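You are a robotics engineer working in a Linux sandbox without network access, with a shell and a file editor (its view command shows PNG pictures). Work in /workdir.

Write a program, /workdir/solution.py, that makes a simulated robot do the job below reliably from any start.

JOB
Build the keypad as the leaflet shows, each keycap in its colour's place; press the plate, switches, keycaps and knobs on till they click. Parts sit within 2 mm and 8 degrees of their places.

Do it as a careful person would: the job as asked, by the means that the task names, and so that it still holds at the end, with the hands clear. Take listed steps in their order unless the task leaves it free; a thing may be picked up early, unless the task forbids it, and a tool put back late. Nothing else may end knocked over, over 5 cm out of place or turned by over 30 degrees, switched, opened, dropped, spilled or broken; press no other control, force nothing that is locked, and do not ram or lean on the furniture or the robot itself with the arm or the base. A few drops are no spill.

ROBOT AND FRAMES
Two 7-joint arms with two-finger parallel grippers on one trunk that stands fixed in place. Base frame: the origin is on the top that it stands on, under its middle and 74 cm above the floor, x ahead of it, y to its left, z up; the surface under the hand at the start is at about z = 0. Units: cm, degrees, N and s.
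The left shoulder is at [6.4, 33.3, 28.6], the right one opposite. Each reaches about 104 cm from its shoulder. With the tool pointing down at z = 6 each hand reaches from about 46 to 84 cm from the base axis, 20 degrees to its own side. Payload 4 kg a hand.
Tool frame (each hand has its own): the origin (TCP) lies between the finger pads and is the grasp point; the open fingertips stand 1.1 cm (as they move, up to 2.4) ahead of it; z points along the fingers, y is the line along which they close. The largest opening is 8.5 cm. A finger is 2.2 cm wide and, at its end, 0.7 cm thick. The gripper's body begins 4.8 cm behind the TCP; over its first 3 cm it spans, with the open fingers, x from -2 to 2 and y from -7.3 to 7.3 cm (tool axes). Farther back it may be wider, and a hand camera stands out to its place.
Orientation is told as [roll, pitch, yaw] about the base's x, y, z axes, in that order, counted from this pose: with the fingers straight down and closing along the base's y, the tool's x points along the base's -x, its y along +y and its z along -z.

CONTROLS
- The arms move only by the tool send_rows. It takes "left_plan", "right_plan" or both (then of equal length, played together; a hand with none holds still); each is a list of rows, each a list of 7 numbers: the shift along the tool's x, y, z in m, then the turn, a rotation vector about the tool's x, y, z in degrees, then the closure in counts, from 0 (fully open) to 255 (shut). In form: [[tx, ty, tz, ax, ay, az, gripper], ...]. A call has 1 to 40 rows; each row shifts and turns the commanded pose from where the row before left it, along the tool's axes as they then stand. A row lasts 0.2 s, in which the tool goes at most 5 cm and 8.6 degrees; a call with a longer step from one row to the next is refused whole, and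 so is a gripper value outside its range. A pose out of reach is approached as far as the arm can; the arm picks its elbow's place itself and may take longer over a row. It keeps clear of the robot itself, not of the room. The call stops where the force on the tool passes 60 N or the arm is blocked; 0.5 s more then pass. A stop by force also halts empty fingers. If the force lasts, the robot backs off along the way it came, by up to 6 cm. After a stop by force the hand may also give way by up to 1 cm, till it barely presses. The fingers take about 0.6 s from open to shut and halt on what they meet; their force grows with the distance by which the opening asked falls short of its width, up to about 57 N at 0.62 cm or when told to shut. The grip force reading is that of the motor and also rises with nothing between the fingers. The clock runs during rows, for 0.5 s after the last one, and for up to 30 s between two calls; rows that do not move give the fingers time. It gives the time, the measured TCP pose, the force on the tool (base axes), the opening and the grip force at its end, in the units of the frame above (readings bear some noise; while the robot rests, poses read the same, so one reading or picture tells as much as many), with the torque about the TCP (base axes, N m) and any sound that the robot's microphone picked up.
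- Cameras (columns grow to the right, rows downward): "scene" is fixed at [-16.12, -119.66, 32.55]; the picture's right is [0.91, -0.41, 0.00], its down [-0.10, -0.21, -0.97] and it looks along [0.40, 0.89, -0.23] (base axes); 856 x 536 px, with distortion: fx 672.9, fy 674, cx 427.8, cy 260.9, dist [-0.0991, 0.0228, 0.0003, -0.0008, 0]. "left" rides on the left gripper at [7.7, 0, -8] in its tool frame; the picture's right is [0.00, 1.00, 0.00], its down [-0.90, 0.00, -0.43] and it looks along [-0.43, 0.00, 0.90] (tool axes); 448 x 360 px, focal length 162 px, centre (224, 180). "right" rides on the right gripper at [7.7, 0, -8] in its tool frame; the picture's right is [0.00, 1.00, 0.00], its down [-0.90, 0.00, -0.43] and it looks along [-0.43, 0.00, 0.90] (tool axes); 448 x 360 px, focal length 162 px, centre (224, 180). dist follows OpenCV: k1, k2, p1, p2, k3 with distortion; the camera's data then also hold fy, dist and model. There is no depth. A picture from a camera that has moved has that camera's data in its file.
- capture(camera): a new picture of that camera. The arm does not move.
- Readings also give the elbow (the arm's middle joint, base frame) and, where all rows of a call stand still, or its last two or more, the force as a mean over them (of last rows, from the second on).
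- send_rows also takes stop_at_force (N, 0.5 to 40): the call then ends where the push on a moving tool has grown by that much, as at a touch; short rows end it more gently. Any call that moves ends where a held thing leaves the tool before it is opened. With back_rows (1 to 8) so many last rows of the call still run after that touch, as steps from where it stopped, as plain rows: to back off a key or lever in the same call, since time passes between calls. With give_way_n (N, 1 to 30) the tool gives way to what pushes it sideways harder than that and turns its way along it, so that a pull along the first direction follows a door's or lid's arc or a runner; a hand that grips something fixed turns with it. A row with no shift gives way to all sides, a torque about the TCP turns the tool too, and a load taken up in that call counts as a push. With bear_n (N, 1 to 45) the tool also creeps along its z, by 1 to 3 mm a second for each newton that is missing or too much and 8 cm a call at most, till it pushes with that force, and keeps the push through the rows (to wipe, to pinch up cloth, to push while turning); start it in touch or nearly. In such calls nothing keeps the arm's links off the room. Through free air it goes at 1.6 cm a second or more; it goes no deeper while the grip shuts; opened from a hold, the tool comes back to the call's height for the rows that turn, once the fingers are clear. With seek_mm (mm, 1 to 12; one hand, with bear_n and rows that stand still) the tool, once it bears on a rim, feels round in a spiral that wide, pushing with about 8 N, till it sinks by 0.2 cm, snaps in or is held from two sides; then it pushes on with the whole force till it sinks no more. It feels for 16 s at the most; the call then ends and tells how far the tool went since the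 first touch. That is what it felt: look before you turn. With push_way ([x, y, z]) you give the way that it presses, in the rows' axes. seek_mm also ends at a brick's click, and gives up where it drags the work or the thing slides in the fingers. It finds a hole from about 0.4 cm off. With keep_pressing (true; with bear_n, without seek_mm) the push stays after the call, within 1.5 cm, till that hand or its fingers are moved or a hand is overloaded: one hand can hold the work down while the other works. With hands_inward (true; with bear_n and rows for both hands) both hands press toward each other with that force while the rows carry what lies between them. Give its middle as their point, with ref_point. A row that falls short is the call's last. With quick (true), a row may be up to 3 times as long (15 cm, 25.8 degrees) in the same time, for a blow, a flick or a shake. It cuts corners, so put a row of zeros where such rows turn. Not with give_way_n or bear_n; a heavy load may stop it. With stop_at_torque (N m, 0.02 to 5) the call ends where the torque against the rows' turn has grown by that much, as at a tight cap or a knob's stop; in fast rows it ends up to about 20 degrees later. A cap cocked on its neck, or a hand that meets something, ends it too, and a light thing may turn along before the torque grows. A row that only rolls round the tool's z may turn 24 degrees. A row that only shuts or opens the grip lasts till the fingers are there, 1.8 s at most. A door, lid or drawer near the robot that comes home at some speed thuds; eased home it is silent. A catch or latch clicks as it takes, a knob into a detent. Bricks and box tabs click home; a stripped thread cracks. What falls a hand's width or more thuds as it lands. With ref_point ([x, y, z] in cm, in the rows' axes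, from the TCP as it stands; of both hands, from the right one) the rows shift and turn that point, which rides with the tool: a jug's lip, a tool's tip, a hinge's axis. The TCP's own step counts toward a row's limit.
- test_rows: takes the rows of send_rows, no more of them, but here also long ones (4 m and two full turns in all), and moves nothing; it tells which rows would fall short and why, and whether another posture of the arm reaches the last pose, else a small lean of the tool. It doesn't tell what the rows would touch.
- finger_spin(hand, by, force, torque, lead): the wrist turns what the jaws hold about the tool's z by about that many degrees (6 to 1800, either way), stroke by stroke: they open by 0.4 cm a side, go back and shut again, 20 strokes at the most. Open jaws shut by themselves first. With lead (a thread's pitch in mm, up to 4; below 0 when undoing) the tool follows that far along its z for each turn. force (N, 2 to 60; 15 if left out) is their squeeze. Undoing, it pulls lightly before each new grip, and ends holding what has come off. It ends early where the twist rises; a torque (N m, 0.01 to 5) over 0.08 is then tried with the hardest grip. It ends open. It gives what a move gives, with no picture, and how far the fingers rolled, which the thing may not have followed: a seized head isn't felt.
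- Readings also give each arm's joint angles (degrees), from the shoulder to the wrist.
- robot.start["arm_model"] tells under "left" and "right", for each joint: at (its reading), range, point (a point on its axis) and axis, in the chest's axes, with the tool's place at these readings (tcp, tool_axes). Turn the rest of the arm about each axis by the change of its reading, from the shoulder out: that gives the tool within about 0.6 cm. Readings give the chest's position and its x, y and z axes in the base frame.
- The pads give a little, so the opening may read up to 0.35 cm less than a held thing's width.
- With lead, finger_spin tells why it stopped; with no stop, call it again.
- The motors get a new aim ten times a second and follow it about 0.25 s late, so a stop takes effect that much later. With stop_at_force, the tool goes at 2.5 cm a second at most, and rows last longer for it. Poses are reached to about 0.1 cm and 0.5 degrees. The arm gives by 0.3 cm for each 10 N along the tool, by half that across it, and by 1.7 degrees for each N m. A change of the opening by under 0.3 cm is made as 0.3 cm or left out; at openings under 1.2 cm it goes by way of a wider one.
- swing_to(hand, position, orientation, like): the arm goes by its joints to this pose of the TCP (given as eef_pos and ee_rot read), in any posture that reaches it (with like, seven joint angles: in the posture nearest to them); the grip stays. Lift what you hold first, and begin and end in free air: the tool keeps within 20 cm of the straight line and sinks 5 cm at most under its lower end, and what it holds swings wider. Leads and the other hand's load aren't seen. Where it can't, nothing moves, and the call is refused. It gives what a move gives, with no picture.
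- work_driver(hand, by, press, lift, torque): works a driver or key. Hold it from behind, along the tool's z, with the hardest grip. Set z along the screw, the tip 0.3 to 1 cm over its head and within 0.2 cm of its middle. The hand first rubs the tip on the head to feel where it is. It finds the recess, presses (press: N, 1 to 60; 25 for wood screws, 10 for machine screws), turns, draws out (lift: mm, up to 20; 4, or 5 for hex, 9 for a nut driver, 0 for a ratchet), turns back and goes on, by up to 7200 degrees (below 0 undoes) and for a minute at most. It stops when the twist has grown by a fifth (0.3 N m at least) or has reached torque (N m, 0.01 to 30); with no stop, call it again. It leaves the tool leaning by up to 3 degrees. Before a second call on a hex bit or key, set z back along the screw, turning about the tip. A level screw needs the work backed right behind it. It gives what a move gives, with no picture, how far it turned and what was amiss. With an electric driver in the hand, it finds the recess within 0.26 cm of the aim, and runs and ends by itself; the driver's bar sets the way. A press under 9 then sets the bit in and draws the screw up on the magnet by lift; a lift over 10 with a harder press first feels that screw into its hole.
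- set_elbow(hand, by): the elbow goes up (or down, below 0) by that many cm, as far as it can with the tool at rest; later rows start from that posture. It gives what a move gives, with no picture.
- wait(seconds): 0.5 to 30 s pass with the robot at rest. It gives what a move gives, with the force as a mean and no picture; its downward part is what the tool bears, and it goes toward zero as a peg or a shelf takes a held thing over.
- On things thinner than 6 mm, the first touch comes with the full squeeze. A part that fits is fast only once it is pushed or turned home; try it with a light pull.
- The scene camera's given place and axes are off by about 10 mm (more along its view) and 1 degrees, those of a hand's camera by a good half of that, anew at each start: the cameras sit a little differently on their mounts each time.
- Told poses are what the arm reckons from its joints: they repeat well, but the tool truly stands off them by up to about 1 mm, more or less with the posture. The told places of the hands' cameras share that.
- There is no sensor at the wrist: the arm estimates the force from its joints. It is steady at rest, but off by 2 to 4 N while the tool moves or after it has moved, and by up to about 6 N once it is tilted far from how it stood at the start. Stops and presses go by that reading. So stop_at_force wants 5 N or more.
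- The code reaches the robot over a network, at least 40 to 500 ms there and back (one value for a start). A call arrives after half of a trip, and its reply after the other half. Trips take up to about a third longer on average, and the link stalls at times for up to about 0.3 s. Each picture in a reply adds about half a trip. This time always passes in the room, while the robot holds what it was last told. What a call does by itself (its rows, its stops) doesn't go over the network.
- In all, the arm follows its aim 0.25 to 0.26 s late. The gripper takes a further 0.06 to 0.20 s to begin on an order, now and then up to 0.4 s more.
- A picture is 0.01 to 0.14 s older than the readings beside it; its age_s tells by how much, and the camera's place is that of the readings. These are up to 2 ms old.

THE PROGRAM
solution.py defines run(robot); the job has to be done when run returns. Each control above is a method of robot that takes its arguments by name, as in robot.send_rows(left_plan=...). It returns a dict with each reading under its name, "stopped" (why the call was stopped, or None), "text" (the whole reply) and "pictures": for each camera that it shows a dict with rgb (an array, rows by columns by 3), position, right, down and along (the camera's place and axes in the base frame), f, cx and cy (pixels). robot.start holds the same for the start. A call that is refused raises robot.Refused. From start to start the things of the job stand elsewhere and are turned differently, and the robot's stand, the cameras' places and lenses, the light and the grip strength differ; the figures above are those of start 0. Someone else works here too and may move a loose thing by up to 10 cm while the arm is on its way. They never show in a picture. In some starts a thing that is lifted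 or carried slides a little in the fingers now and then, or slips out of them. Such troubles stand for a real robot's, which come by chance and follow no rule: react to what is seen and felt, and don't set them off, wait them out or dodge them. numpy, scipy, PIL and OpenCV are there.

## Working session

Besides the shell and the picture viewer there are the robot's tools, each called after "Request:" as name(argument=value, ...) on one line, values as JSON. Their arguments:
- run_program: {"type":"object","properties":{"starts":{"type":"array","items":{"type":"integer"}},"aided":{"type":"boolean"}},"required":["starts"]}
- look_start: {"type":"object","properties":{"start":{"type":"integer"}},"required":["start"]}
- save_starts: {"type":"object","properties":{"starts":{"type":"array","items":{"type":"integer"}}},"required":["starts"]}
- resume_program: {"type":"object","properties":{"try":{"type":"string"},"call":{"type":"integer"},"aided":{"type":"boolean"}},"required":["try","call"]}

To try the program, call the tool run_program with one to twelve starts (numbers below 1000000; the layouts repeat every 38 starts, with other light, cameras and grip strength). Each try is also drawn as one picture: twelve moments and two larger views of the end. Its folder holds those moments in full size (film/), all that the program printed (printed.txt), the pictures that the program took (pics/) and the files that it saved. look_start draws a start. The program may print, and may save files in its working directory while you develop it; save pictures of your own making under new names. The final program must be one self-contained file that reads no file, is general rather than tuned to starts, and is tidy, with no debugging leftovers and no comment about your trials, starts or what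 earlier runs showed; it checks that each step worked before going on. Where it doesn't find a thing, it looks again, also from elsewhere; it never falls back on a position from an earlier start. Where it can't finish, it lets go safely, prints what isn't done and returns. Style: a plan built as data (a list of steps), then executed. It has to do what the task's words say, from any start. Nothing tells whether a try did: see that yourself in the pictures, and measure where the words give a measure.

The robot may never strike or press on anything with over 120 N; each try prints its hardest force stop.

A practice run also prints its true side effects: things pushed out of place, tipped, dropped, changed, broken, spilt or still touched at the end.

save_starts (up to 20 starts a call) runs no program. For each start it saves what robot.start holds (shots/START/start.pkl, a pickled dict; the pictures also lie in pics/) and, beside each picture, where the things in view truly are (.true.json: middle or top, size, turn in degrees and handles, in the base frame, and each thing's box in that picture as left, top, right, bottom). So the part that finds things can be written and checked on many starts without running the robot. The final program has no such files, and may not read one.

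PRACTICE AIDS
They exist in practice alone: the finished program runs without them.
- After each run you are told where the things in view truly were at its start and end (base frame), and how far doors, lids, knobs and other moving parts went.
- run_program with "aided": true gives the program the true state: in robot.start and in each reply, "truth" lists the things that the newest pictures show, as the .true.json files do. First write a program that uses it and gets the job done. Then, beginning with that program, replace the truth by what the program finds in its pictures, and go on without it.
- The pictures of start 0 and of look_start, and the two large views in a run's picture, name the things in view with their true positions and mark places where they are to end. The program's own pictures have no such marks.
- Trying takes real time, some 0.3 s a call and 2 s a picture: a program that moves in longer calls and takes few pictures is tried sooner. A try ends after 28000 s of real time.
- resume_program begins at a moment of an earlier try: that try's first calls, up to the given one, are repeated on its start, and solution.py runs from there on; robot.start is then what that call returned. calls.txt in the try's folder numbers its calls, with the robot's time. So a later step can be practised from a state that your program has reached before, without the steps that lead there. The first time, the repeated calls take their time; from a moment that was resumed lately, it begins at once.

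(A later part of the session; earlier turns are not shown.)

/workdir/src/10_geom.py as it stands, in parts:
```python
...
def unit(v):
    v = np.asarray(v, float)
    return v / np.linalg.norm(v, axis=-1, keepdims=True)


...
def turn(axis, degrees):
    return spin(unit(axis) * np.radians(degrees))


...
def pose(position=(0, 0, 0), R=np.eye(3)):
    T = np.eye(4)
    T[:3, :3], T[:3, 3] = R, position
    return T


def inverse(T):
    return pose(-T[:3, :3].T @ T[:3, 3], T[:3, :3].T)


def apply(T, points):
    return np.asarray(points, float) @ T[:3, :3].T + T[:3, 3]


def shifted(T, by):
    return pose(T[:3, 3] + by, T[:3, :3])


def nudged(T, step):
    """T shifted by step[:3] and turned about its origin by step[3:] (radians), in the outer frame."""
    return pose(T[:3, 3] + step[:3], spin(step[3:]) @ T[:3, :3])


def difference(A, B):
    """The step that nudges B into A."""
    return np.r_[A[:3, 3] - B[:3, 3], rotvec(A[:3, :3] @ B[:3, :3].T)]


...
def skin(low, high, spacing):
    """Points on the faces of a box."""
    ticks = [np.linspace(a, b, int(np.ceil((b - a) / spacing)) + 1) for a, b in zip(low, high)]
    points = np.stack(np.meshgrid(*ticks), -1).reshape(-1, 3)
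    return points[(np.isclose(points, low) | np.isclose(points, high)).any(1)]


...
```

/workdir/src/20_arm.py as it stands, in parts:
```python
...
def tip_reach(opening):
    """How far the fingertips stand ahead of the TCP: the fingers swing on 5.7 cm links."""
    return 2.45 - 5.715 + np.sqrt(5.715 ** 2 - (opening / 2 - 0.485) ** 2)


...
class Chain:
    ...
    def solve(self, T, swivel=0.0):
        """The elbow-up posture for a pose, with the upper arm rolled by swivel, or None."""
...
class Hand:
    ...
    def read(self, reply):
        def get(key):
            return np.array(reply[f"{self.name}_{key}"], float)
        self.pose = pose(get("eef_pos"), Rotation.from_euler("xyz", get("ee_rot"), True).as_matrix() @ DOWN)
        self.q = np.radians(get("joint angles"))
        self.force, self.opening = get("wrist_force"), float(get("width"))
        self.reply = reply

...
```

View /workdir/tmp/a.png

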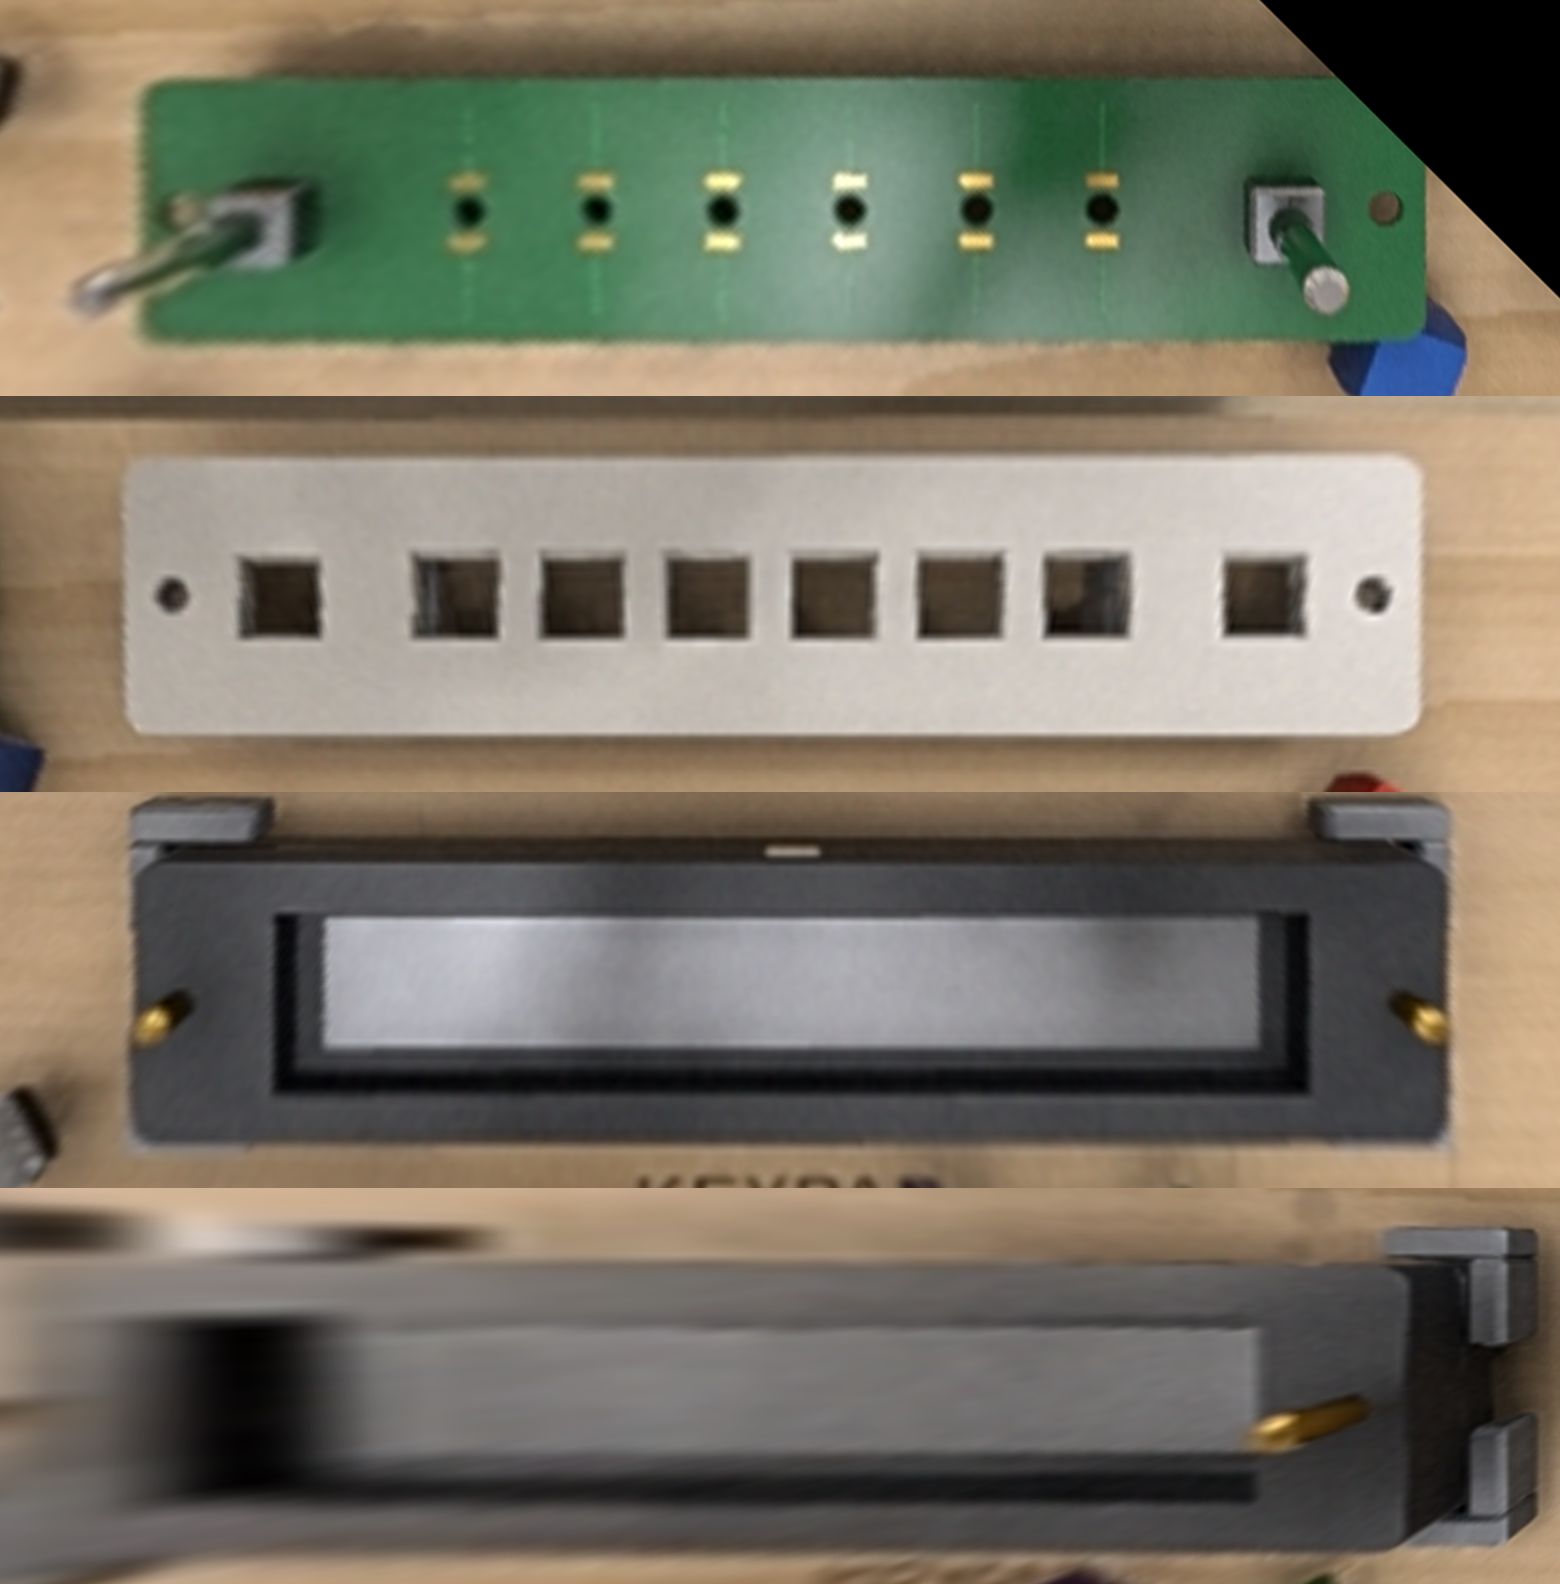

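```bash
cd /workdir; cat > src/30_edges.py <<'E'
# ---------------------------------------------------------------- pictures, and the long flat parts in them

def spread(shift, degrees):
    """The covariance of a pose step."""
    return np.diag(np.r_[np.broadcast_to(shift, 3), np.radians(np.broadcast_to(degrees, 3))] ** 2)


def lever(arm):
    """Maps a pose step about one point to the same step about the point at arm from it."""
    M = np.eye(6)
    M[:3, 3:] = np.cross(np.eye(3), arm).T
    return M


def sample(image, pixels):
    grid = np.asarray(pixels, np.float32)
    flat = grid.reshape(-1, 2)
    width = 512
    padded = np.zeros((-(-len(flat) // width) * width, 2), np.float32)
    padded[:len(flat)] = flat
    values = cv2.remap(image, padded.reshape(-1, width, 2), None, cv2.INTER_LINEAR)
    return values.reshape(len(padded), -1)[:len(flat)].reshape(grid.shape[:-1] + image.shape[2:])


class Shot:
    """A picture of a hand camera."""

    def __init__(self, picture, hand):
        self.hand, self.opening = hand, hand.opening
        self.rgb = np.asarray(picture["rgb"], np.float32) / 255
        self.f, self.centre = picture["f"], np.array([picture["cx"], picture["cy"]]) - 0.5
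        axes = Rotation.from_matrix(np.c_[picture["right"], picture["down"], picture["along"]]).as_matrix()
        self.told = pose(picture["position"], axes)
        self.tool = hand.pose
        self.free = self.unhidden()

    @property
    def camera(self):
        return self.told @ self.hand.mount

    def project(self, points, camera=None):
        local = apply(inverse(self.camera if camera is None else camera), points)
        return self.f * local[..., :2] / np.maximum(local[..., 2:], 0.5) + self.centre

    def rays(self, pixels):
        local = (np.asarray(pixels, float) - self.centre) / self.f
        return unit(np.concatenate([local, np.ones_like(local[..., :1])], -1) @ self.camera[:3, :3].T)

    def flow(self, points, pivot):
        """How the pixels of points move with a pose step about pivot (n x 2 x 6)."""
        camera = self.camera
        local = apply(inverse(camera), points)
        slope = np.zeros((len(points), 2, 3))
        slope[:, 0, 0] = slope[:, 1, 1] = 1
        slope[:, :, 2] = -local[:, :2] / local[:, 2:]
        shift = (slope * (self.f / local[:, 2, None, None])) @ camera[:3, :3].T
        return np.concatenate([shift, np.cross((points - pivot)[:, None], shift)], 2)

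    def unhidden(self):
        """1 where the picture shows the room, 0 at its rim and where it may show the gripper."""
        free = np.zeros(self.rgb.shape[:2], np.uint8)
        free[2:-2, 2:-2] = 1
        tip, inner = tip_reach(self.opening), self.opening / 2
        pieces = [skin((-1.1, inner, tip - 4), (1.1, inner + 0.75, tip), 9),
                  skin((-1.4, inner, tip - 5), (1.4, inner + 1.9, tip - 3.4), 9),
                  skin((-2, inner, -5.5), (2, inner + 5, tip - 4.6), 9), skin((-2, 0, -6), (2, 7.3, -4.8), 9)]
        for piece in pieces:
            for side in (1, -1):
                pixels = self.project(apply(self.tool, piece * (1, side, 1)))
                cv2.fillConvexPoly(free, cv2.convexHull(np.round(pixels).astype(np.int32)), 0)
        slack = 2 if self.hand.calibrated else 9
        return cv2.erode(free, np.ones((2 * slack + 1,) * 2, np.uint8), borderValue=1).astype(np.float32)

    def sees(self, points):
        ahead = apply(inverse(self.camera), points)[..., 2] > 1
        return ahead & (sample(self.free, self.project(points)) > 0.99)

    def doubt(self, pivot):
        """The covariance, about pivot, that the error of the told pose adds to what this picture tells."""
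        arm = lever(pivot - self.camera[:3, 3])
        return arm @ (spread(0.03, 0.06) if self.hand.calibrated else spread(0.6, 0.7)) @ arm.T


@dataclass
class Rim:
    """Points on an outline of a flat part. Walls go down from top to foot; normals point out of the stuff."""
    points: np.ndarray
    normals: np.ndarray
    top: float
    foot: float
    contrast: tuple             # the mix of red, green and blue that grows along the normals
    wall: str                   # where the wall shows, the edge to use: "top", "foot" or "none"


def oblong(centre, half, corner, spacing, hole=False):
    """Points and normals on the straight sides of a rectangle."""
    points, normals = [], []
    for axis, sign in itertools.product((0, 1), (1, -1)):
        length = half[1 - axis] - corner
        normal, along = np.eye(2)[axis] * sign, np.eye(2)[1 - axis]
        gap = spacing if length > 3 else min(spacing, 0.2)
        for t in np.linspace(-length, length, int(2 * length / gap) + 2):
            points.append(centre + normal * half[axis] + along * t)
            normals.append(-normal if hole else normal)
    return np.array(points), np.array(normals)


def round_hole(centre, radius):
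    ring = np.array([(np.cos(a), np.sin(a)) for a in np.radians(np.arange(15, 360, 30))])
    return centre + radius * ring, -ring


def joined(outlines):
    return [np.vstack(part) for part in zip(*outlines)]


# The frame of each long part lies in the middle of its underside, with y along its length.
KEYS = np.arange(2.5, -3, -1) * 2.1         # along the row, from the leaflet's left to its right
SHAFTS = (8.2, -8.2)
PINS = (10.0, -10.0)
CASE_HEIGHT, BOARD_HEIGHT, PLATE_HEIGHT = 1.1, 0.16, 0.5
DARKER, BRIGHTER = (-0.33, -0.34, -0.33), (0.33, 0.34, 0.33)

RIMS = {
    "circuit board": [
        Rim(*oblong((0, 0), (2.2, 10.7), 0.45, 0.35), BOARD_HEIGHT, 0, (1, -0.7, 0), "foot"),
        Rim(*joined(round_hole((0, y), 0.27) for y in KEYS), BOARD_HEIGHT, 0, DARKER, "top")],
    "plate": [
        Rim(*oblong((0, 0), (2.3, 10.8), 0.55, 0.35), PLATE_HEIGHT, 0, (0.5, 0, -1), "none"),
        Rim(*joined(oblong((0, y), (0.71, 0.71), 0.2, 0.25, True) for y in KEYS), PLATE_HEIGHT, 0, DARKER, "none"),
        Rim(*joined(oblong((0, y), (0.68, 0.68), 0.2, 0.25, True) for y in SHAFTS), PLATE_HEIGHT, 0, DARKER, "none")],
    "case": [
        Rim(*oblong((0, 0), (2.3, 10.8), 0.55, 0.35), CASE_HEIGHT, 0, (1, 0, -0.3), "foot"),
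        Rim(*oblong((0, 0), (1.5, 8.5), 0.3, 0.35, True), CASE_HEIGHT, 0.3, DARKER, "top")],
}


def rim_edges(shot, T, rims, reach, blind):
    """Looks for the rims within reach (px) of where T puts them.

    Gives their points, their normals in the picture, how far off each edge lies, and how clear it is.
    """
    steps = np.arange(-reach - 1, reach + 1.01, 0.5)
    eye = apply(inverse(T), shot.camera[:3, 3])
    found = []
    for rim in rims:
        wall = np.einsum("ij,ij->i", eye[:2] - rim.points, rim.normals) / max(eye[2] - rim.top, 0.1)
        local = np.c_[rim.points, np.where((wall > 0) & (rim.wall == "foot"), rim.foot, rim.top)]
        points, out = apply(T, local), np.c_[rim.normals, np.zeros(len(local))] @ T[:3, :3].T
        pixels = shot.project(points)
        along = unit(shot.project(points + 0.01 * np.cross(T[:3, 2], out)) - pixels + 1e-9)
        normal = shot.project(points + 0.01 * out) - pixels + 1e-9
        normal = unit(normal - along * np.einsum("ij,ij->i", normal, along)[:, None])
        use = shot.sees(points) & ((wall < 0.03) | (rim.wall != "none")) & ~blind(points)
        lines = pixels[use, None] + steps[:, None] * normal[use, None]
        if not use.any():
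            continue
        channel = shot.rgb @ np.float32(rim.contrast)
        profile = sum(sample(channel, lines + k * along[use, None]) for k in (-0.6, 0, 0.6)) / 3
        slope = profile[:, 2:] - profile[:, :-2]
        best = 1 + np.argmax((slope * np.exp(-0.5 * (steps[1:-1] / reach) ** 2))[:, 1:-1], 1)
        left, peak, right = (slope[np.arange(len(best)), best + k] for k in (-1, 0, 1))
        offset = steps[1 + best] + 0.25 * np.clip((right - left) / np.maximum(2 * peak - left - right, 1e-6), -2, 2)
        found.append((points[use], normal[use], offset, np.clip((peak - 0.012) / 0.05, 0, 1)))
    return [np.concatenate(part) for part in zip(*found)]


@dataclass
class Sighting:
    """What one picture tells of a part: its pose, the information on it, and the share that matched."""
    shot: Shot
    pose: np.ndarray
    information: np.ndarray
    match: float

    def weight(self):
        """The information, less what the error of the told camera pose takes away."""
        H = self.information
        return H @ np.linalg.inv(np.eye(6) + self.shot.doubt(self.pose[:3, 3]) @ H)


def sight_rims(shot, name, guess, doubt, blind=lambda points: np.zeros(len(points), bool)):
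    """Fits a long part to one picture, from a guess with that covariance."""
    prior = np.linalg.inv(doubt + shot.doubt(guess[:3, 3]))
    depth = np.linalg.norm(guess[:3, 3] - shot.camera[:3, 3])
    reach = max(2.5, 2.0 * np.sqrt(np.linalg.inv(prior)[0, 0]) * shot.f / depth)
    T, H, pull, match = guess, np.zeros((6, 6)), np.zeros(6), 0.0
    for reach in np.maximum(2.0, reach * 0.65 ** np.arange(8)):
        edges = rim_edges(shot, T, RIMS[name], round(2 * reach) / 2, blind)
        if not edges or len(edges[0]) < 20:
            return Sighting(shot, guess, np.zeros((6, 6)), 0.0)
        points, normal, offset, clear = edges
        J = np.einsum("ni,nij->nj", normal, shot.flow(points, T[:3, 3]))
        step = np.zeros(6)
        for width in np.linspace(reach, reach / 3, 5):
            weight = clear / (1 + ((offset - J @ step) / width) ** 2) ** 2 / (0.2 * reach) ** 2
            H = J.T @ (J * weight[:, None])
            step = np.linalg.solve(H + prior, J.T @ (weight * offset) + prior @ difference(guess, T))
        pull = J.T @ (weight * (offset - J @ step))
        match = np.mean((np.abs(offset - J @ step) < 0.7) & (clear > 0.2))
        T = nudged(T, step)
    return Sighting(shot, nudged(T, np.linalg.solve(H + prior / 100, pull)), H, match)


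def fuse(sightings, guess, doubt):
    """The pose that agrees best with sightings and with a guess of that covariance."""
    H, pull = np.linalg.inv(doubt), np.zeros(6)
    for s in sightings:
        H, pull = H + s.weight(), pull + s.weight() @ difference(s.pose, guess)
    return nudged(guess, np.linalg.solve(H, pull))


def calibrate(hand, shots, poses, doubts):
    """Finds how a camera sits on its hand, and with it the poses of the long parts, from several sides."""
    names = list(poses)
    guesses, poses = dict(poses), dict(poses)
    for _ in range(3):
        H = np.zeros((6 + 6 * len(names),) * 2)
        pull = np.zeros(len(H))
        H[:6, :6] = np.linalg.inv(spread(0.7, 0.8))
        pull[:6] = H[:6, :6] @ difference(np.eye(4), hand.mount)
        sightings = [(k, sight_rims(shot, name, poses[name], spread(0.1, 0.3) if hand.calibrated else doubts[name]))
                     for shot in shots for k, name in enumerate(names)]
        sightings = [(k, s) for k, s in sightings if s.match > 0.55]
        hand.calibrated = True
        for k, name in enumerate(names):
            own = slice(6 + 6 * k, 12 + 6 * k)
            H[own, own] = np.linalg.inv(doubts[name])
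            pull[own] = H[own, own] @ difference(guesses[name], poses[name])
        rows = []
        for k, s in sightings:
            J = np.zeros((6, len(H)))
            J[:, 6 + 6 * k:12 + 6 * k] = np.eye(6)
            J[:, :6] = -lever(s.pose[:3, 3] - s.shot.camera[:3, 3]) @ np.kron(np.eye(2), s.shot.told[:3, :3])
            rows.append((J, s.weight(), difference(s.pose, poses[names[k]])))
        trust = np.ones(len(rows))
        for _ in range(6):
            step = np.linalg.solve(H + sum(t * J.T @ W @ J for t, (J, W, _) in zip(trust, rows)),
                                   pull + sum(t * J.T @ W @ r for t, (J, W, r) in zip(trust, rows)))
            misfit = np.array([(r - J @ step) @ W @ (r - J @ step) for J, W, r in rows])
            trust = 1 / (1 + misfit / 20)
        hand.mount = nudged(hand.mount, step[:6])
        for k, name in enumerate(names):
            poses[name] = nudged(poses[name], step[6 + 6 * k:12 + 6 * k])
    return poses, [s for (_, s), t in zip(sightings, trust) if t > 0.3]


E
sed -i 's/^        self.mount = np.eye(4) .*/&\n        self.calibrated = False/' src/20_arm.py
cat > dev.py <<'E'
import pickle,time,glob,sys
for f in sorted(glob.glob('src/[0-9][0-9]_*.py')): exec(compile(open(f).read(),f,'exec'))
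np.set_printoptions(precision=3,suppress=True,linewidth=200)
class FH:
    def __init__(s,n): s.name=n; s.mount=np.eye(4); s.calibrated=False
def load(path):
    S=pickle.load(open(path,'rb')); H={n:FH(n) for n in('left','right')}
    for s in S:
        if s['cam']=='scene': continue
        h=H[s['cam']]; h.pose=s['poses'][s['cam']]; h.opening=s['opening']; s['shot']=Shot(s['pic'],h)
    return S,H
def deg(d): return d*np.array([1,1,1,57.3,57.3,57.3])
def montage(ims,n):
    h,w=ims[0].shape[:2]; rows=(len(ims)+n-1)//n
    W=np.zeros((rows*h,n*w,3),np.uint8)
    for i,im in enumerate(ims): W[i//n*h:(i//n+1)*h,i%n*w:(i%n+1)*w]=im
    return W
def bgr(shot,k=1): return cv2.resize((shot.rgb[:,:,::-1]*255).astype(np.uint8),None,fx=k,fy=k,interpolation=cv2.INTER_CUBIC)
E
cat > t5.py <<'E'
exec(open('dev.py').read())
for st in (0,19):
  S,H=load(f'runs/006_start{st}/shots.pkl')
  for n in('right','left'):
    shots=[s['shot'] for s in S if s['cam']==n and s['tag'] in('cal','survey')]
    P={'circuit board':pose((31.3,-30.4,2.2)),'plate':pose((31.3,-55.6,2.2)),'case':pose((21.7,-43,1.))}
    t=time.time()
    P2,ss=calibrate(H[n],shots,P,{k:spread(0.5,1.5) for k in P})
    print(st,n,'mount',deg(difference(H[n].mount,np.eye(4))),len(ss),time.time()-t)
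    for k in P: print('   ',k,deg(difference(P2[k],P[k])))
    if st==0 and n=='right':
      for sh in shots:
        sh.free=sh.unhidden()
        o=''
        for k in P:
            s=sight_rims(sh,k,P2[k],spread(.05,.2))
            if s.match>0: o+=f' | {k[:5]} {s.match:.2f} {np.round(deg(difference(s.pose,P2[k])),2)}'
        print(o)
E
python3 t5.py
```

```text
0 right mount [-0.269  0.108 -0.076  0.443  0.248  0.096] 51 3.007410764694214
    circuit board [-0.028 -0.002  0.046  0.042 -0.483 -0.029]
    plate [-0.037 -0.038  0.094  0.008 -0.18   0.018]
    case [-0.084 -0.007  0.128 -0.101 -1.368  0.04 ]
 | plate 0.99 [-0.02  0.05 -0.07  0.08  0.88 -0.06] | case 0.69 [-0.17  0.57 -0.27  0.39 -0.29 -0.4 ]

 | circu 1.00 [ 0.06  0.01  0.    0.02 -0.29 -0.26] | plate 1.00 [ 0.03  0.   -0.02 -0.09  0.4   0.04] | case 0.74 [-0.25  0.33 -0.37  0.78  0.85 -0.46]
 | case 0.91 [ 0.07  0.06  0.04 -0.18  0.08 -0.  ]
 | circu 0.97 [-0.04  0.02 -0.04  0.27 -1.49 -0.05] | plate 1.00 [-0.01  0.   -0.    0.03  0.63  0.06] | case 0.78 [-0.02 -0.04  0.    0.16 -0.19 -0.21]
 | case 0.88 [-0.02 -0.05 -0.09  0.97  1.25 -0.28]
 | circu 0.88 [-0.01  0.01  0.01 -0.17  0.62  0.03] | plate 1.00 [-0.01 -0.03 -0.04 -0.3   0.28  0.02] | case 0.80 [-0.05  0.03 -0.03 -0.56 -1.29  0.33]
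 | circu 0.90 [ 0.02 -0.01  0.03  0.21  0.41 -0.11] | plate 1.00 [ 0.   -0.09 -0.06 -0.14 -0.63  0.03] | case 0.77 [-0.24 -0.3  -0.3  -0.67  0.75  0.57]
 | case 0.92 [ 0.01 -0.09 -0.09  0.9   1.62 -0.26]
 | circu 0.98 [ 0.01 -0.02 -0.05  0.25  0.55  0.02] | case 0.72 [-0.    0.02 -0.09  0.83 -0.5  -0.22]
 | circu 0.96 [-0.   -0.01 -0.02 -0.26 -0.29 -0.  ] | plate 1.00 [-0.    0.13  0.    0.78  0.87 -0.05] | case 0.83 [-0.06 -0.08 -0.12 -0.28  0.13  0.15]
 | circu 0.89 [ 0.   -0.01  0.   -0.11  0.19  0.01] | case 0.78 [-0.03 -0.01 -0.01  0.18 -0.49 -0.09]
 | circu 0.89 [-0.    0.01 -0.01  0.16 -0.29 -0.14] | plate 1.00 [ 0.07  0.03  0.02 -0.19 -0.3   0.16] | case 0.77 [-0.19 -0.27 -0.16 -0.14 -0.22  0.29]
 | circu 0.96 [-0.   -0.01  0.01  0.13 -0.51 -0.02] | case 0.77 [-0.16  0.12 -0.18  0.42  1.12 -0.1 ]
 | circu 0.84 [ 0.01 -0.02  0.    0.02  0.36  0.01] | plate 0.93 [ 0.02  0.16  0.08 -0.04  0.53 -0.01] | case 0.75 [-0.1  -0.26 -0.1  -0.09  0.37  0.06]
 | circu 0.83 [-0.    0.16  0.1   1.23  0.14  0.04] | plate 1.00 [ 0.01  0.    0.04 -0.06 -0.28 -0.01] | case 0.81 [-0.07  0.1  -0.07  0.43  0.62 -0.27]
 | plate 1.00 [-0.03  0.02  0.02  0.09  0.68 -0.02] | case 0.73 [-0.09 -0.02 -0.15 -0.58  0.55  0.14]
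 | circu 0.92 [-0.03  0.08  0.    0.25  0.02  0.14] | plate 1.00 [-0.03  0.    0.   -0.01 -0.27  0.08] | case 0.94 [ 0.03 -0.03  0.22  0.88  1.83 -0.23]
 | circu 0.93 [ 0.03  0.03  0.    0.01  0.04 -0.01] | plate 1.00 [ 0.02  0.   -0.    0.   -0.    0.01] | case 0.80 [ 0.03  0.01  0.01 -0.01  0.45 -0.11]
 | circu 0.98 [-0.12 -0.4   0.2  -0.53  0.02  0.18] | plate 1.00 [-0.05 -0.01  0.04 -0.26 -0.04 -0.31] | case 0.91 [ 0.05  0.    0.04  0.    1.03 -0.04]
 | case 0.80 [ 0.02 -0.    0.02 -0.03 -0.03  0.08]
 | circu 0.97 [-0.08  0.06  0.01  0.08 -0.21 -0.02] | plate 0.83 [ 0.1  -0.01 -0.03  0.05  1.02  0.21] | case 0.58 [ 0.16  0.23 -0.12  0.09  1.03 -0.03]
 | circu 0.64 [-0.23 -0.23  0.11  0.28  0.47  0.73] | plate 0.93 [-0.01 -0.03 -0.02  0.1  -0.2   0.16] | case 0.84 [ 0.03  0.12  0.01 -0.03  1.58 -0.03]
 | circu 0.65 [-0.13  0.09  0.08  0.37  0.3   0.8 ] | plate 0.96 [-0.09 -0.1   0.03  0.06  0.12 -0.02] | case 0.76 [ 0.03  0.09  0.   -0.12  0.9   0.12]
0 left mount [-0.517  0.387 -0.599  0.245  0.445  0.024] 29 1.6398818492889404
    circuit board [ 0.065 -0.06  -0.094 -0.008  0.071 -0.006]
    plate [ 0.063  0.024 -0.02   0.303 -0.061  0.121]
    case [ 0.033 -0.119 -0.042 -0.165 -0.081 -0.01 ]
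19 right mount [-0.402 -0.212  0.303  0.152 -0.535  0.219] 45 2.4414939880371094
    circuit board [ 0.035  0.012  0.013  0.035 -0.397 -0.078]
    plate [ 0.01  -0.026  0.05  -0.008 -0.271 -0.051]
    case [-0.015 -0.01   0.106 -0.04  -1.574 -0.002]
19 left mount [-0.167  0.262  0.058  0.3    0.164 -0.218] 29 1.327819585800171
    circuit board [ 0.067 -0.04  -0.198  0.058  0.429  0.001]
    plate [ 0.051 -0.007 -0.118  0.166 -0.277 -0.015]
    case [ 0.021 -0.116 -0.153 -0.173 -1.043  0.093]
```

```bash
cd /workdir; cat > t6.py <<'E'
exec(open('dev.py').read())
from scipy.optimize import least_squares
gam=float(sys.argv[1])
P0={'circuit board':pose((31.3,-30.4,2.2)),'plate':pose((31.3,-55.6,2.2)),'case':pose((21.7,-43,1.))}
for st in (0,19):
  S,H=load(f'runs/006_start{st}/shots.pkl')
  n='right'
  shots=[s['shot'] for s in S if s['cam']==n and s['tag'] in('cal','survey')]
  for sh in shots: sh.rgb=sh.rgb**gam
  P={k:P0[k] for k in ('circuit board','plate')}
  P2,ss=calibrate(H[n],shots,P,{k:spread((0.5,.5,.3),(.2,.2,1.5)) for k in P})
  print(st,deg(difference(H[n].mount,np.eye(4))),[deg(difference(P2[k],P0[k])) for k in P])
  dz=np.mean([P2[k][2,3]-2.2 for k in P]); dx=np.mean([P2[k][0,3]-31.3 for k in P]); dy=np.mean([P2[k][1,3]-P0[k][1,3] for k in P])
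  P2['case']=shifted(P0['case'],(dx,dy,dz))
  for k in P2:
    for ri,rim in enumerate(RIMS[k]):
      rows={}
      for sh in shots:
        sh.free=sh.unhidden()
        e=rim_edges(sh,P2[k],[rim],2.5,lambda p:np.zeros(len(p),bool))
        if not e: continue
        pts,nr,off,cl=e; loc=apply(inverse(P2[k]),pts)
        idx=[np.argmin(np.linalg.norm(rim.points-l[:2],axis=1)) for l in loc]
        out=np.c_[rim.normals[idx],np.zeros(len(idx))]
        F=np.einsum('ni,nij->nj',nr,sh.flow(pts,pts[0]))[:,:3]
        a=(F*out).sum(1); eye=apply(inverse(P2[k]),sh.camera[:3,3]); vis=((eye-loc)*out).sum(1)>0
        for i in range(len(pts)):
            if cl[i]>.5 and a[i]>6:
                ax=int(abs(out[i,1])>.7)
                rows.setdefault(bool(vis[i]),[]).append([a[i]*(ax==0),a[i]*(ax==1),F[i,2],1,off[i]])
      for v,r in sorted(rows.items()):
        r=np.array(r); f=least_squares(lambda x:r[:,:4]@x-r[:,4],np.zeros(4),loss='cauchy',f_scale=.3)
        print('  ',k,ri,'wall' if v else 'hid ',len(r),'dx,dy,dz,px',f.x,'mad',np.median(abs(f.fun)).round(2),'med off',np.median(r[:,4]).round(2))
E
python3 t6.py 1; python3 t6.py 2.2
```

```text
0 [-0.264  0.11  -0.044  0.473  0.225  0.116] [array([-0.029, -0.002,  0.02 ,  0.03 , -0.305, -0.056]), array([-0.043, -0.033,  0.068,  0.003, -0.143, -0.004])]
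   circuit board 0 hid  954 dx,dy,dz,px [-0.009 -0.005  0.036 -0.083] mad 0.14 med off -0.05
   circuit board 0 wall 355 dx,dy,dz,px [-0.03  -0.015  0.026  0.229] mad 0.23 med off -0.13
   circuit board 1 hid  311 dx,dy,dz,px [-0.024  0.002  0.019  0.327] mad 0.17 med off 0.33
   circuit board 1 wall 339 dx,dy,dz,px [-0.016  0.012  0.017  0.242] mad 0.21 med off 0.22
   plate 0 hid  823 dx,dy,dz,px [-0.009 -0.017 -0.001  0.061] mad 0.15 med off -0.02
   plate 1 hid  687 dx,dy,dz,px [-0.01   0.001 -0.006 -0.044] mad 0.15 med off -0.1
   plate 1 wall 98 dx,dy,dz,px [ 0.052  0.056  2.128 -0.027] mad 0.1 med off -0.06
   plate 2 hid  159 dx,dy,dz,px [ 0.003  0.013 -0.01  -0.029] mad 0.1 med off 0.02
   plate 2 wall 30 dx,dy,dz,px [ 0.019 -5.33   2.305  0.463] mad 0.06 med off 0.08
   case 0 hid  931 dx,dy,dz,px [ 0.016  0.018  0.088 -0.11 ] mad 0.17 med off 0.58
   case 0 wall 742 dx,dy,dz,px [ 0.     0.001  0.223 -0.138] mad 0.21 med off -1.03
   case 1 hid  233 dx,dy,dz,px [ 0.046  0.034  0.121 -0.289] mad 0.17 med off 0.54
   case 1 wall 707 dx,dy,dz,px [-0.017 -0.017  0.085  0.145] mad 0.12 med off -0.45
19 [-0.402 -0.197  0.317  0.189 -0.56   0.215] [array([ 0.035,  0.017,  0.004,  0.018, -0.226, -0.089]), array([ 0.007, -0.022,  0.043, -0.015, -0.212, -0.052])]
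   circuit board 0 hid  854 dx,dy,dz,px [ 0.005 -0.002  0.005 -0.099] mad 0.15 med off -0.03
   circuit board 0 wall 346 dx,dy,dz,px [-0.032 -0.009  0.015  0.427] mad 0.4 med off 0.11
   circuit board 1 hid  278 dx,dy,dz,px [-0.013  0.015  0.012  0.211] mad 0.17 med off 0.33
   circuit board 1 wall 305 dx,dy,dz,px [-0.008  0.027  0.016  0.128] mad 0.25 med off 0.22
   plate 0 hid  830 dx,dy,dz,px [ 0.015  0.013  0.006 -0.129] mad 0.18 med off 0.03
   plate 1 hid  687 dx,dy,dz,px [ 0.009  0.012  0.001 -0.209] mad 0.22 med off -0.07
   plate 1 wall 119 dx,dy,dz,px [ 0.124  0.121  4.327 -0.229] mad 0.13 med off 0.06
   plate 2 hid  152 dx,dy,dz,px [-0.102 -0.067 -0.068  1.015] mad 0.18 med off -0.04
   plate 2 wall 29 dx,dy,dz,px [ 0.11  -4.216  4.294 -0.154] mad 0.1 med off 0.13
   case 0 hid  850 dx,dy,dz,px [ 0.057  0.08   0.095 -0.528] mad 0.21 med off 0.57
   case 0 wall 654 dx,dy,dz,px [-0.023 -0.025  0.227  0.201] mad 0.21 med off -0.96
   case 1 hid  224 dx,dy,dz,px [ 0.066  0.021  0.174 -0.765] mad 0.29 med off 0.47
   case 1 wall 693 dx,dy,dz,px [-0.05  -0.049  0.08   0.425] mad 0.19 med off -0.47
0 [-0.265  0.138 -0.057  0.5    0.244  0.121] [array([-0.032, -0.008,  0.101, -0.024, -0.058, -0.016]), array([-0.039, -0.043,  0.061, -0.008, -0.167, -0.013])]
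   circuit board 0 hid  911 dx,dy,dz,px [-0.004 -0.002 -0.029  0.187] mad 0.12 med off 0.04
   circuit board 0 wall 138 dx,dy,dz,px [ 0.037  0.004 -0.012 -0.447] mad 0.13 med off -0.05
   circuit board 1 hid  269 dx,dy,dz,px [-0.173 -0.05  -0.041  0.591] mad 0.14 med off -0.25
   circuit board 1 wall 282 dx,dy,dz,px [-0.177 -0.041 -0.025  0.414] mad 0.17 med off -0.06
   plate 0 hid  824 dx,dy,dz,px [ 0.001 -0.014  0.028 -0.11 ] mad 0.15 med off -0.03
   plate 1 hid  687 dx,dy,dz,px [-0.019 -0.009  0.031 -0.185] mad 0.16 med off -0.13
   plate 1 wall 98 dx,dy,dz,px [ 0.011 -0.004  0.505 -0.325] mad 0.09 med off -0.39
   plate 2 hid  159 dx,dy,dz,px [-0.036 -0.033  0.009  0.19 ] mad 0.13 med off -0.07
   plate 2 wall 30 dx,dy,dz,px [ 0.054 -4.533  5.973  0.811] mad 0.05 med off -0.02
   case 0 hid  909 dx,dy,dz,px [0.012 0.015 0.079 0.043] mad 0.21 med off 0.7
   case 0 wall 598 dx,dy,dz,px [-0.024 -0.026  0.187  0.092] mad 0.19 med off -0.89
   case 1 hid  54 dx,dy,dz,px [ 0.02   0.012  0.105 -0.027] mad 0.25 med off 0.63
   case 1 wall 327 dx,dy,dz,px [-0.017 -0.026  0.092  0.072] mad 0.11 med off -0.49
19 [-0.398 -0.179  0.315  0.222 -0.568  0.224] [array([ 0.022,  0.037,  0.068, -0.088, -0.238, -0.039]), array([ 0.012, -0.025,  0.025, -0.033, -0.227, -0.061])]
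   circuit board 0 hid  878 dx,dy,dz,px [ 0.011  0.026 -0.034 -0.037] mad 0.17 med off -0.04
   circuit board 0 wall 186 dx,dy,dz,px [ 0.131  0.072 -0.066 -1.383] mad 0.13 med off 0.03
   circuit board 1 hid  248 dx,dy,dz,px [-0.169 -0.036 -0.067  0.464] mad 0.2 med off -0.37
   circuit board 1 wall 279 dx,dy,dz,px [-0.186 -0.05  -0.029  0.64 ] mad 0.21 med off 0.04
   plate 0 hid  834 dx,dy,dz,px [ 0.018  0.003  0.043 -0.272] mad 0.2 med off 0.01
   plate 1 hid  687 dx,dy,dz,px [ 0.006  0.012  0.025 -0.342] mad 0.24 med off -0.09
   plate 1 wall 119 dx,dy,dz,px [ 0.023  0.019  0.716 -0.253] mad 0.15 med off -0.15
   plate 2 hid  153 dx,dy,dz,px [-0.103 -0.075 -0.044  0.873] mad 0.14 med off -0.12
   plate 2 wall 29 dx,dy,dz,px [ 0.099 20.003  2.677 -0.706] mad 0.13 med off -0.03
   case 0 hid  818 dx,dy,dz,px [ 0.052  0.066  0.089 -0.415] mad 0.23 med off 0.59
   case 0 wall 469 dx,dy,dz,px [-0.027 -0.041  0.225  0.46 ] mad 0.19 med off -0.57
   case 1 hid  83 dx,dy,dz,px [ 0.048 -0.004  0.111 -0.37 ] mad 0.16 med off 0.38
   case 1 wall 403 dx,dy,dz,px [-0.04  -0.044  0.083  0.256] mad 0.2 med off -0.5
```

```bash
cd /workdir; python3 - <<'E'
s=open('src/30_edges.py').read()
s=s.replace("CASE_HEIGHT, BOARD_HEIGHT, PLATE_HEIGHT = 1.1, 0.16, 0.5","CASE_HEIGHT, BOARD_HEIGHT, PLATE_HEIGHT = 1.2, 0.16, 0.52")
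s=s.replace("round_hole((0, y), 0.27)","round_hole((0, y), 0.245)").replace('CASE_HEIGHT, 0, (1, 0, -0.3), "foot"','CASE_HEIGHT, 0.2, (1, 0, -0.3), "foot"')
open('src/30_edges.py','w').write(s)
E
cat > t7.py <<'E'
exec(open('dev.py').read())
P0={'circuit board':pose((31.3,-30.4,2.2)),'plate':pose((31.3,-55.6,2.2)),'case':pose((21.7,-43,1.))}
for st in (0,19):
 for n in('right','left'):
  for mode in('cam','eef','mix'):
    S,H=load(f'runs/006_start{st}/shots.pkl')
    A=[s for s in S if s['cam']==n]
    N=[inverse(s['pose'])@s['shot'].told for s in A]; D=np.array([difference(x,N[0]) for x in N]); nom=nudged(N[0],np.median(D,0))
    if mode=='cam':
        print(st,n,'nominal',nom[:3,3],'sd',deg(D.std(0)))
        for s in A:
            if s['tag']=='fingers' and st==0: print('     ',s['shot'].told[:3,3],s['pose'][:3,3],deg(difference(s['shot'].told,s['aim']@nom)))
    for s in A:
        if mode=='eef': s['shot'].told=s['pose']@nom
        if mode=='mix': s['shot'].told=nudged(s['shot'].told,difference(s['pose']@nom,s['shot'].told)/2)
    shots=[s['shot'] for s in A if s['tag'] in('cal','survey')]
    P2,ss=calibrate(H[n],shots,P0,{k:spread((0.5,.5,.3),(.2,.2,1.5)) for k in P0})
    r=[]
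    for sh in shots:
        sh.free=sh.unhidden()
        for k in P0:
            e=rim_edges(sh,P2[k],RIMS[k],2.5,lambda p:np.zeros(len(p),bool))
            if e: r+=list(e[2][e[3]>.5])
    print('  ',mode,'mad',np.median(np.abs(r)).round(3),'mount',deg(difference(H[n].mount,np.eye(4))),[np.round(deg(difference(P2[k],P0[k]))[:3],2) for k in P0])
E
python3 t7.py
```

```text
0 right nominal [ 7.666  0.02  -8.057] sd [0.031 0.027 0.015 0.034 0.029 0.026]
      [ 23.94 -69.87  16.64] [ 23.97 -62.14   8.61] [-0.04  -0.169  0.025  0.181 -0.021 -0.006]
      [ 23.94 -69.87  16.63] [ 23.96 -62.13   8.6 ] [-0.04  -0.169  0.015  0.191 -0.016 -0.002]
      [ 23.94 -69.87  16.63] [ 23.97 -62.13   8.6 ] [-0.04  -0.169  0.015  0.191 -0.012 -0.008]
      [ 23.94 -69.87  16.63] [ 23.97 -62.13   8.6 ] [-0.04  -0.169  0.015  0.191 -0.016 -0.002]
      [ 23.94 -69.87  16.63] [ 23.96 -62.13   8.6 ] [-0.04  -0.169  0.015  0.191 -0.016 -0.005]
      [ 23.94 -69.87  16.63] [ 23.97 -62.13   8.6 ] [-0.04  -0.169  0.015  0.191 -0.016 -0.005]
      [ 23.94 -69.87  16.63] [ 23.96 -62.13   8.6 ] [-0.04  -0.169  0.015  0.191 -0.016 -0.005]
   cam mad 0.183 mount [-0.263  0.098 -0.052  0.445  0.233  0.098] [array([-0.03, -0.  ,  0.02]), array([-0.04, -0.03,  0.05]), array([-0.06, -0.02,  0.02])]
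   eef mad 0.217 mount [-0.282  0.043 -0.005  0.434  0.252  0.1  ] [array([ 0.  , -0.  , -0.05]), array([-0.01, -0.03, -0.03]), array([-0.02, -0.02, -0.05])]
   mix mad 0.189 mount [-0.273  0.071 -0.029  0.439  0.243  0.098] [array([-0.01, -0.  , -0.01]), array([-0.02, -0.03,  0.01]), array([-0.04, -0.02, -0.01])]
0 left nominal [ 7.633 -0.056 -7.897] sd [0.055 0.054 0.021 0.037 0.041 0.028]
      [16.48 -7.99 16.44] [24.08 -7.94  8.53] [ 0.148  0.066 -0.015 -0.263  0.177  0.182]
      [16.48 -7.99 16.44] [24.08 -7.94  8.53] [ 0.148  0.066 -0.015 -0.264  0.177  0.187]
      [16.48 -8.   16.44] [24.08 -7.94  8.53] [ 0.148  0.056 -0.015 -0.267  0.177  0.183]
   cam mad 0.21 mount [-0.508  0.4   -0.605  0.263  0.434  0.012] [array([ 0.06, -0.06, -0.08]), array([ 0.07,  0.01, -0.03]), array([ 0.06, -0.09, -0.1 ])]
   eef mad 0.19 mount [-0.454  0.395 -0.704  0.331  0.441 -0.016] [array([ 0.  ,  0.  , -0.01]), array([0.01, 0.06, 0.03]), array([-0.01, -0.04, -0.02])]
   mix mad 0.185 mount [-0.481  0.398 -0.654  0.297  0.437 -0.002] [array([ 0.03, -0.03, -0.05]), array([0.04, 0.04, 0.  ]), array([ 0.02, -0.07, -0.06])]
19 right nominal [ 7.673  0.007 -8.03 ] sd [0.028 0.017 0.019 0.037 0.047 0.043]
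   cam mad 0.268 mount [-0.397 -0.218  0.319  0.146 -0.548  0.232] [array([ 0.04,  0.02, -0.  ]), array([ 0.01, -0.02,  0.02]), array([ 0.01, -0.02,  0.01])]
   eef mad 0.29 mount [-0.403 -0.253  0.345  0.173 -0.509  0.23 ] [array([ 0.05,  0.01, -0.07]), array([ 0.03, -0.03, -0.05]), array([ 0.03, -0.02, -0.05])]
   mix mad 0.269 mount [-0.4   -0.236  0.332  0.158 -0.529  0.23 ] [array([ 0.05,  0.01, -0.03]), array([ 0.02, -0.03, -0.02]), array([ 0.02, -0.02, -0.02])]
19 left nominal [ 7.652 -0.049 -7.923] sd [0.046 0.054 0.016 0.047 0.048 0.022]
   cam mad 0.258 mount [-0.17   0.276  0.049  0.307  0.165 -0.219] [array([ 0.07, -0.04, -0.18]), array([ 0.04,  0.01, -0.11]), array([ 0.04, -0.09, -0.21])]
   eef mad 0.271 mount [-0.125  0.261 -0.029  0.3    0.135 -0.192] [array([ 0.01, -0.  , -0.12]), array([-0.02,  0.04, -0.03]), array([-0.03, -0.05, -0.12])]
   mix mad 0.246 mount [-0.144  0.265  0.012  0.297  0.148 -0.212] [array([ 0.04, -0.02, -0.15]), array([ 0.01,  0.03, -0.07]), array([ 0.01, -0.07, -0.17])]
```

```bash
cd /workdir; cat > t8.py <<'E'
exec(open('dev.py').read())
for st in (0,19):
 for n in('right','left'):
    S,H=load(f'runs/006_start{st}/shots.pkl')
    A=[s for s in S if s['cam']==n and s['tag']!='fingers']
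    M=np.vstack([np.c_[s['pose'][:3,:3],np.eye(3)] for s in A]); b=np.concatenate([s['shot'].told[:3,3]-s['pose'][:3,3] for s in A])
    x=np.linalg.lstsq(M,b,rcond=None)[0]; print(st,n,'tool',x[:3],'world',x[3:],'res',(b-M@x).reshape(-1,3).std(0))
    if st==0:
      nom=pose(x[:3],turn(Y,-25.48)@turn(Z,90))
      for s in A[:14]:
        print('   ',np.round(s['pose'][:3,3]),'cam-eef',np.round(deg(difference(s['shot'].told@inverse(nom),s['pose'])),2),'cam-aim',np.round(deg(difference(s['shot'].told@inverse(nom),s['aim'])),2))
E
python3 t8.py
```

```text
0 right tool [ 7.696  0.002 -7.996] world [-0.037  0.001  0.069] res [0.015 0.013 0.013]
    [ 28. -76.  14.] cam-eef [-0.02  0.02  0.07 -0.04 -0.06 -0.07] cam-aim [-0.04  0.02  0.12  0.06  0.14 -0.08]
    [ 17. -76.  13.] cam-eef [-0.05  0.02  0.05 -0.03 -0.02 -0.02] cam-aim [-0.08  0.03  0.11 -0.23 -0.02  0.03]
    [ 28. -63.  14.] cam-eef [-0.02 -0.02  0.03 -0.04 -0.03 -0.08] cam-aim [-0.04  0.02  0.07 -0.04  0.27 -0.18]
    [ 17. -63.  13.] cam-eef [-0.04 -0.01  0.06  0.04  0.05 -0.07] cam-aim [-0.05  0.06  0.07 -0.15  0.15 -0.02]
    [ 28. -50.  14.] cam-eef [-0.05  0.02  0.07  0.05  0.02 -0.03] cam-aim [-0.07  0.02  0.04 -0.05 -0.08 -0.22]
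    [ 17. -50.  13.] cam-eef [-0.02  0.02  0.08 -0.01  0.02 -0.09] cam-aim [-0.02  0.02  0.09 -0.11  0.02 -0.07]
    [ 28. -37.  14.] cam-eef [-0.06  0.    0.08  0.05 -0.03 -0.02] cam-aim [-0.05  0.01  0.1  -0.05 -0.03 -0.12]
    [ 28. -24.  14.] cam-eef [-0.02  0.01  0.04  0.03 -0.02 -0.03] cam-aim [-0.01  0.02  0.07 -0.07 -0.02 -0.12]
    [ 17. -24.  13.] cam-eef [-0.03  0.02  0.08 -0.01 -0.03 -0.08] cam-aim [-0.01  0.03  0.07  0.09 -0.23 -0.1 ]
    [ 31. -26.  10.] cam-eef [-0.02 -0.02  0.06  0.01  0.01 -0.05] cam-aim [-0.01 -0.04  0.   -0.09  0.21  0.25]
    [ 31. -36.  10.] cam-eef [-0.05  0.01  0.07 -0.01 -0.01 -0.11] cam-aim [-0.07 -0.01  0.05  0.09 -0.21 -0.31]
    [ 30. -28.   9.] cam-eef [-0.04  0.02  0.07 -0.01  0.01 -0.04] cam-aim [-0.04 -0.05  0.08  0.12 -0.12  0.19]
    [ 30. -32.   9.] cam-eef [-0.04  0.02  0.05  0.01 -0.04 -0.07] cam-aim [-0.03 -0.04 -0.03  0.15  0.09  0.06]
    [ 31. -32.   9.] cam-eef [-0.02  0.02  0.07  0.01 -0.06 -0.07] cam-aim [-0.08 -0.04  0.04  0.21  0.03 -0.13]
0 left tool [ 7.691  0.001 -7.986] world [ 0.058 -0.06  -0.078] res [0.013 0.013 0.018]
    [35. -5. 13.] cam-eef [ 0.04 -0.06 -0.07 -0.   -0.05 -0.04] cam-aim [ 0.1  -0.07 -0.07  0.2  -0.15 -0.04]
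    [24. -5. 12.] cam-eef [ 0.05 -0.05 -0.08  0.05  0.03 -0.08] cam-aim [ 0.05 -0.07 -0.08  0.15 -0.07 -0.  ]
    [22. -5. 12.] cam-eef [ 0.04 -0.07 -0.1  -0.02 -0.07 -0.11] cam-aim [ 0.1  -0.03 -0.15 -0.12  0.13 -0.11]
    [ 35. -18.  13.] cam-eef [ 0.07 -0.08 -0.07 -0.01 -0.04 -0.08] cam-aim [ 0.12 -0.05 -0.15  0.19 -0.04  0.02]
    [ 24. -18.  12.] cam-eef [ 0.07 -0.06 -0.1   0.01 -0.03 -0.03] cam-aim [ 0.12 -0.06 -0.1   0.01  0.07 -0.13]
    [ 22. -18.  12.] cam-eef [ 0.08 -0.06 -0.07  0.02 -0.03 -0.06] cam-aim [ 0.1   0.03 -0.1  -0.18 -0.23 -0.06]
    [ 35. -31.  13.] cam-eef [ 0.08 -0.06 -0.05  0.03  0.02 -0.05] cam-aim [ 0.06 -0.01 -0.1   0.13  0.02 -0.05]
    [ 24. -31.  12.] cam-eef [ 0.05 -0.07 -0.11 -0.02 -0.01 -0.02] cam-aim [ 0.12 -0.02 -0.1  -0.12 -0.21  0.19]
    [ 22. -31.  12.] cam-eef [ 0.06 -0.04 -0.06 -0.03 -0.06 -0.04] cam-aim [ 0.19 -0.01 -0.14  0.07  0.04  0.16]
    [ 31. -26.  10.] cam-eef [ 0.07 -0.05 -0.07  0.05 -0.    0.  ] cam-aim [ 0.16 -0.   -0.1   0.15 -0.1   0.2 ]
    [ 36. -30.   9.] cam-eef [ 0.06 -0.06 -0.06 -0.04 -0.04 -0.09] cam-aim [ 0.19  0.01 -0.09 -0.04 -0.24  0.21]
    [ 28. -30.  11.] cam-eef [ 0.06 -0.04 -0.09  0.06  0.01 -0.07] cam-aim [ 0.16  0.02 -0.07 -0.34 -0.09 -0.07]
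    [ 33. -32.   9.] cam-eef [ 0.05 -0.07 -0.1  -0.05 -0.01 -0.1 ] cam-aim [ 0.2  -0.04 -0.08 -0.25  0.18  0.07]
    [ 34. -28.   8.] cam-eef [ 0.06 -0.1  -0.07 -0.01 -0.04 -0.07] cam-aim [ 0.2  -0.01 -0.12 -0.18 -0.24  0.21]
19 right tool [ 7.69   0.004 -7.996] world [-0.022 -0.001  0.051] res [0.02  0.016 0.018]
19 left tool [ 7.694  0.002 -7.968] world [ 0.048 -0.054 -0.05 ] res [0.021 0.024 0.016]
```

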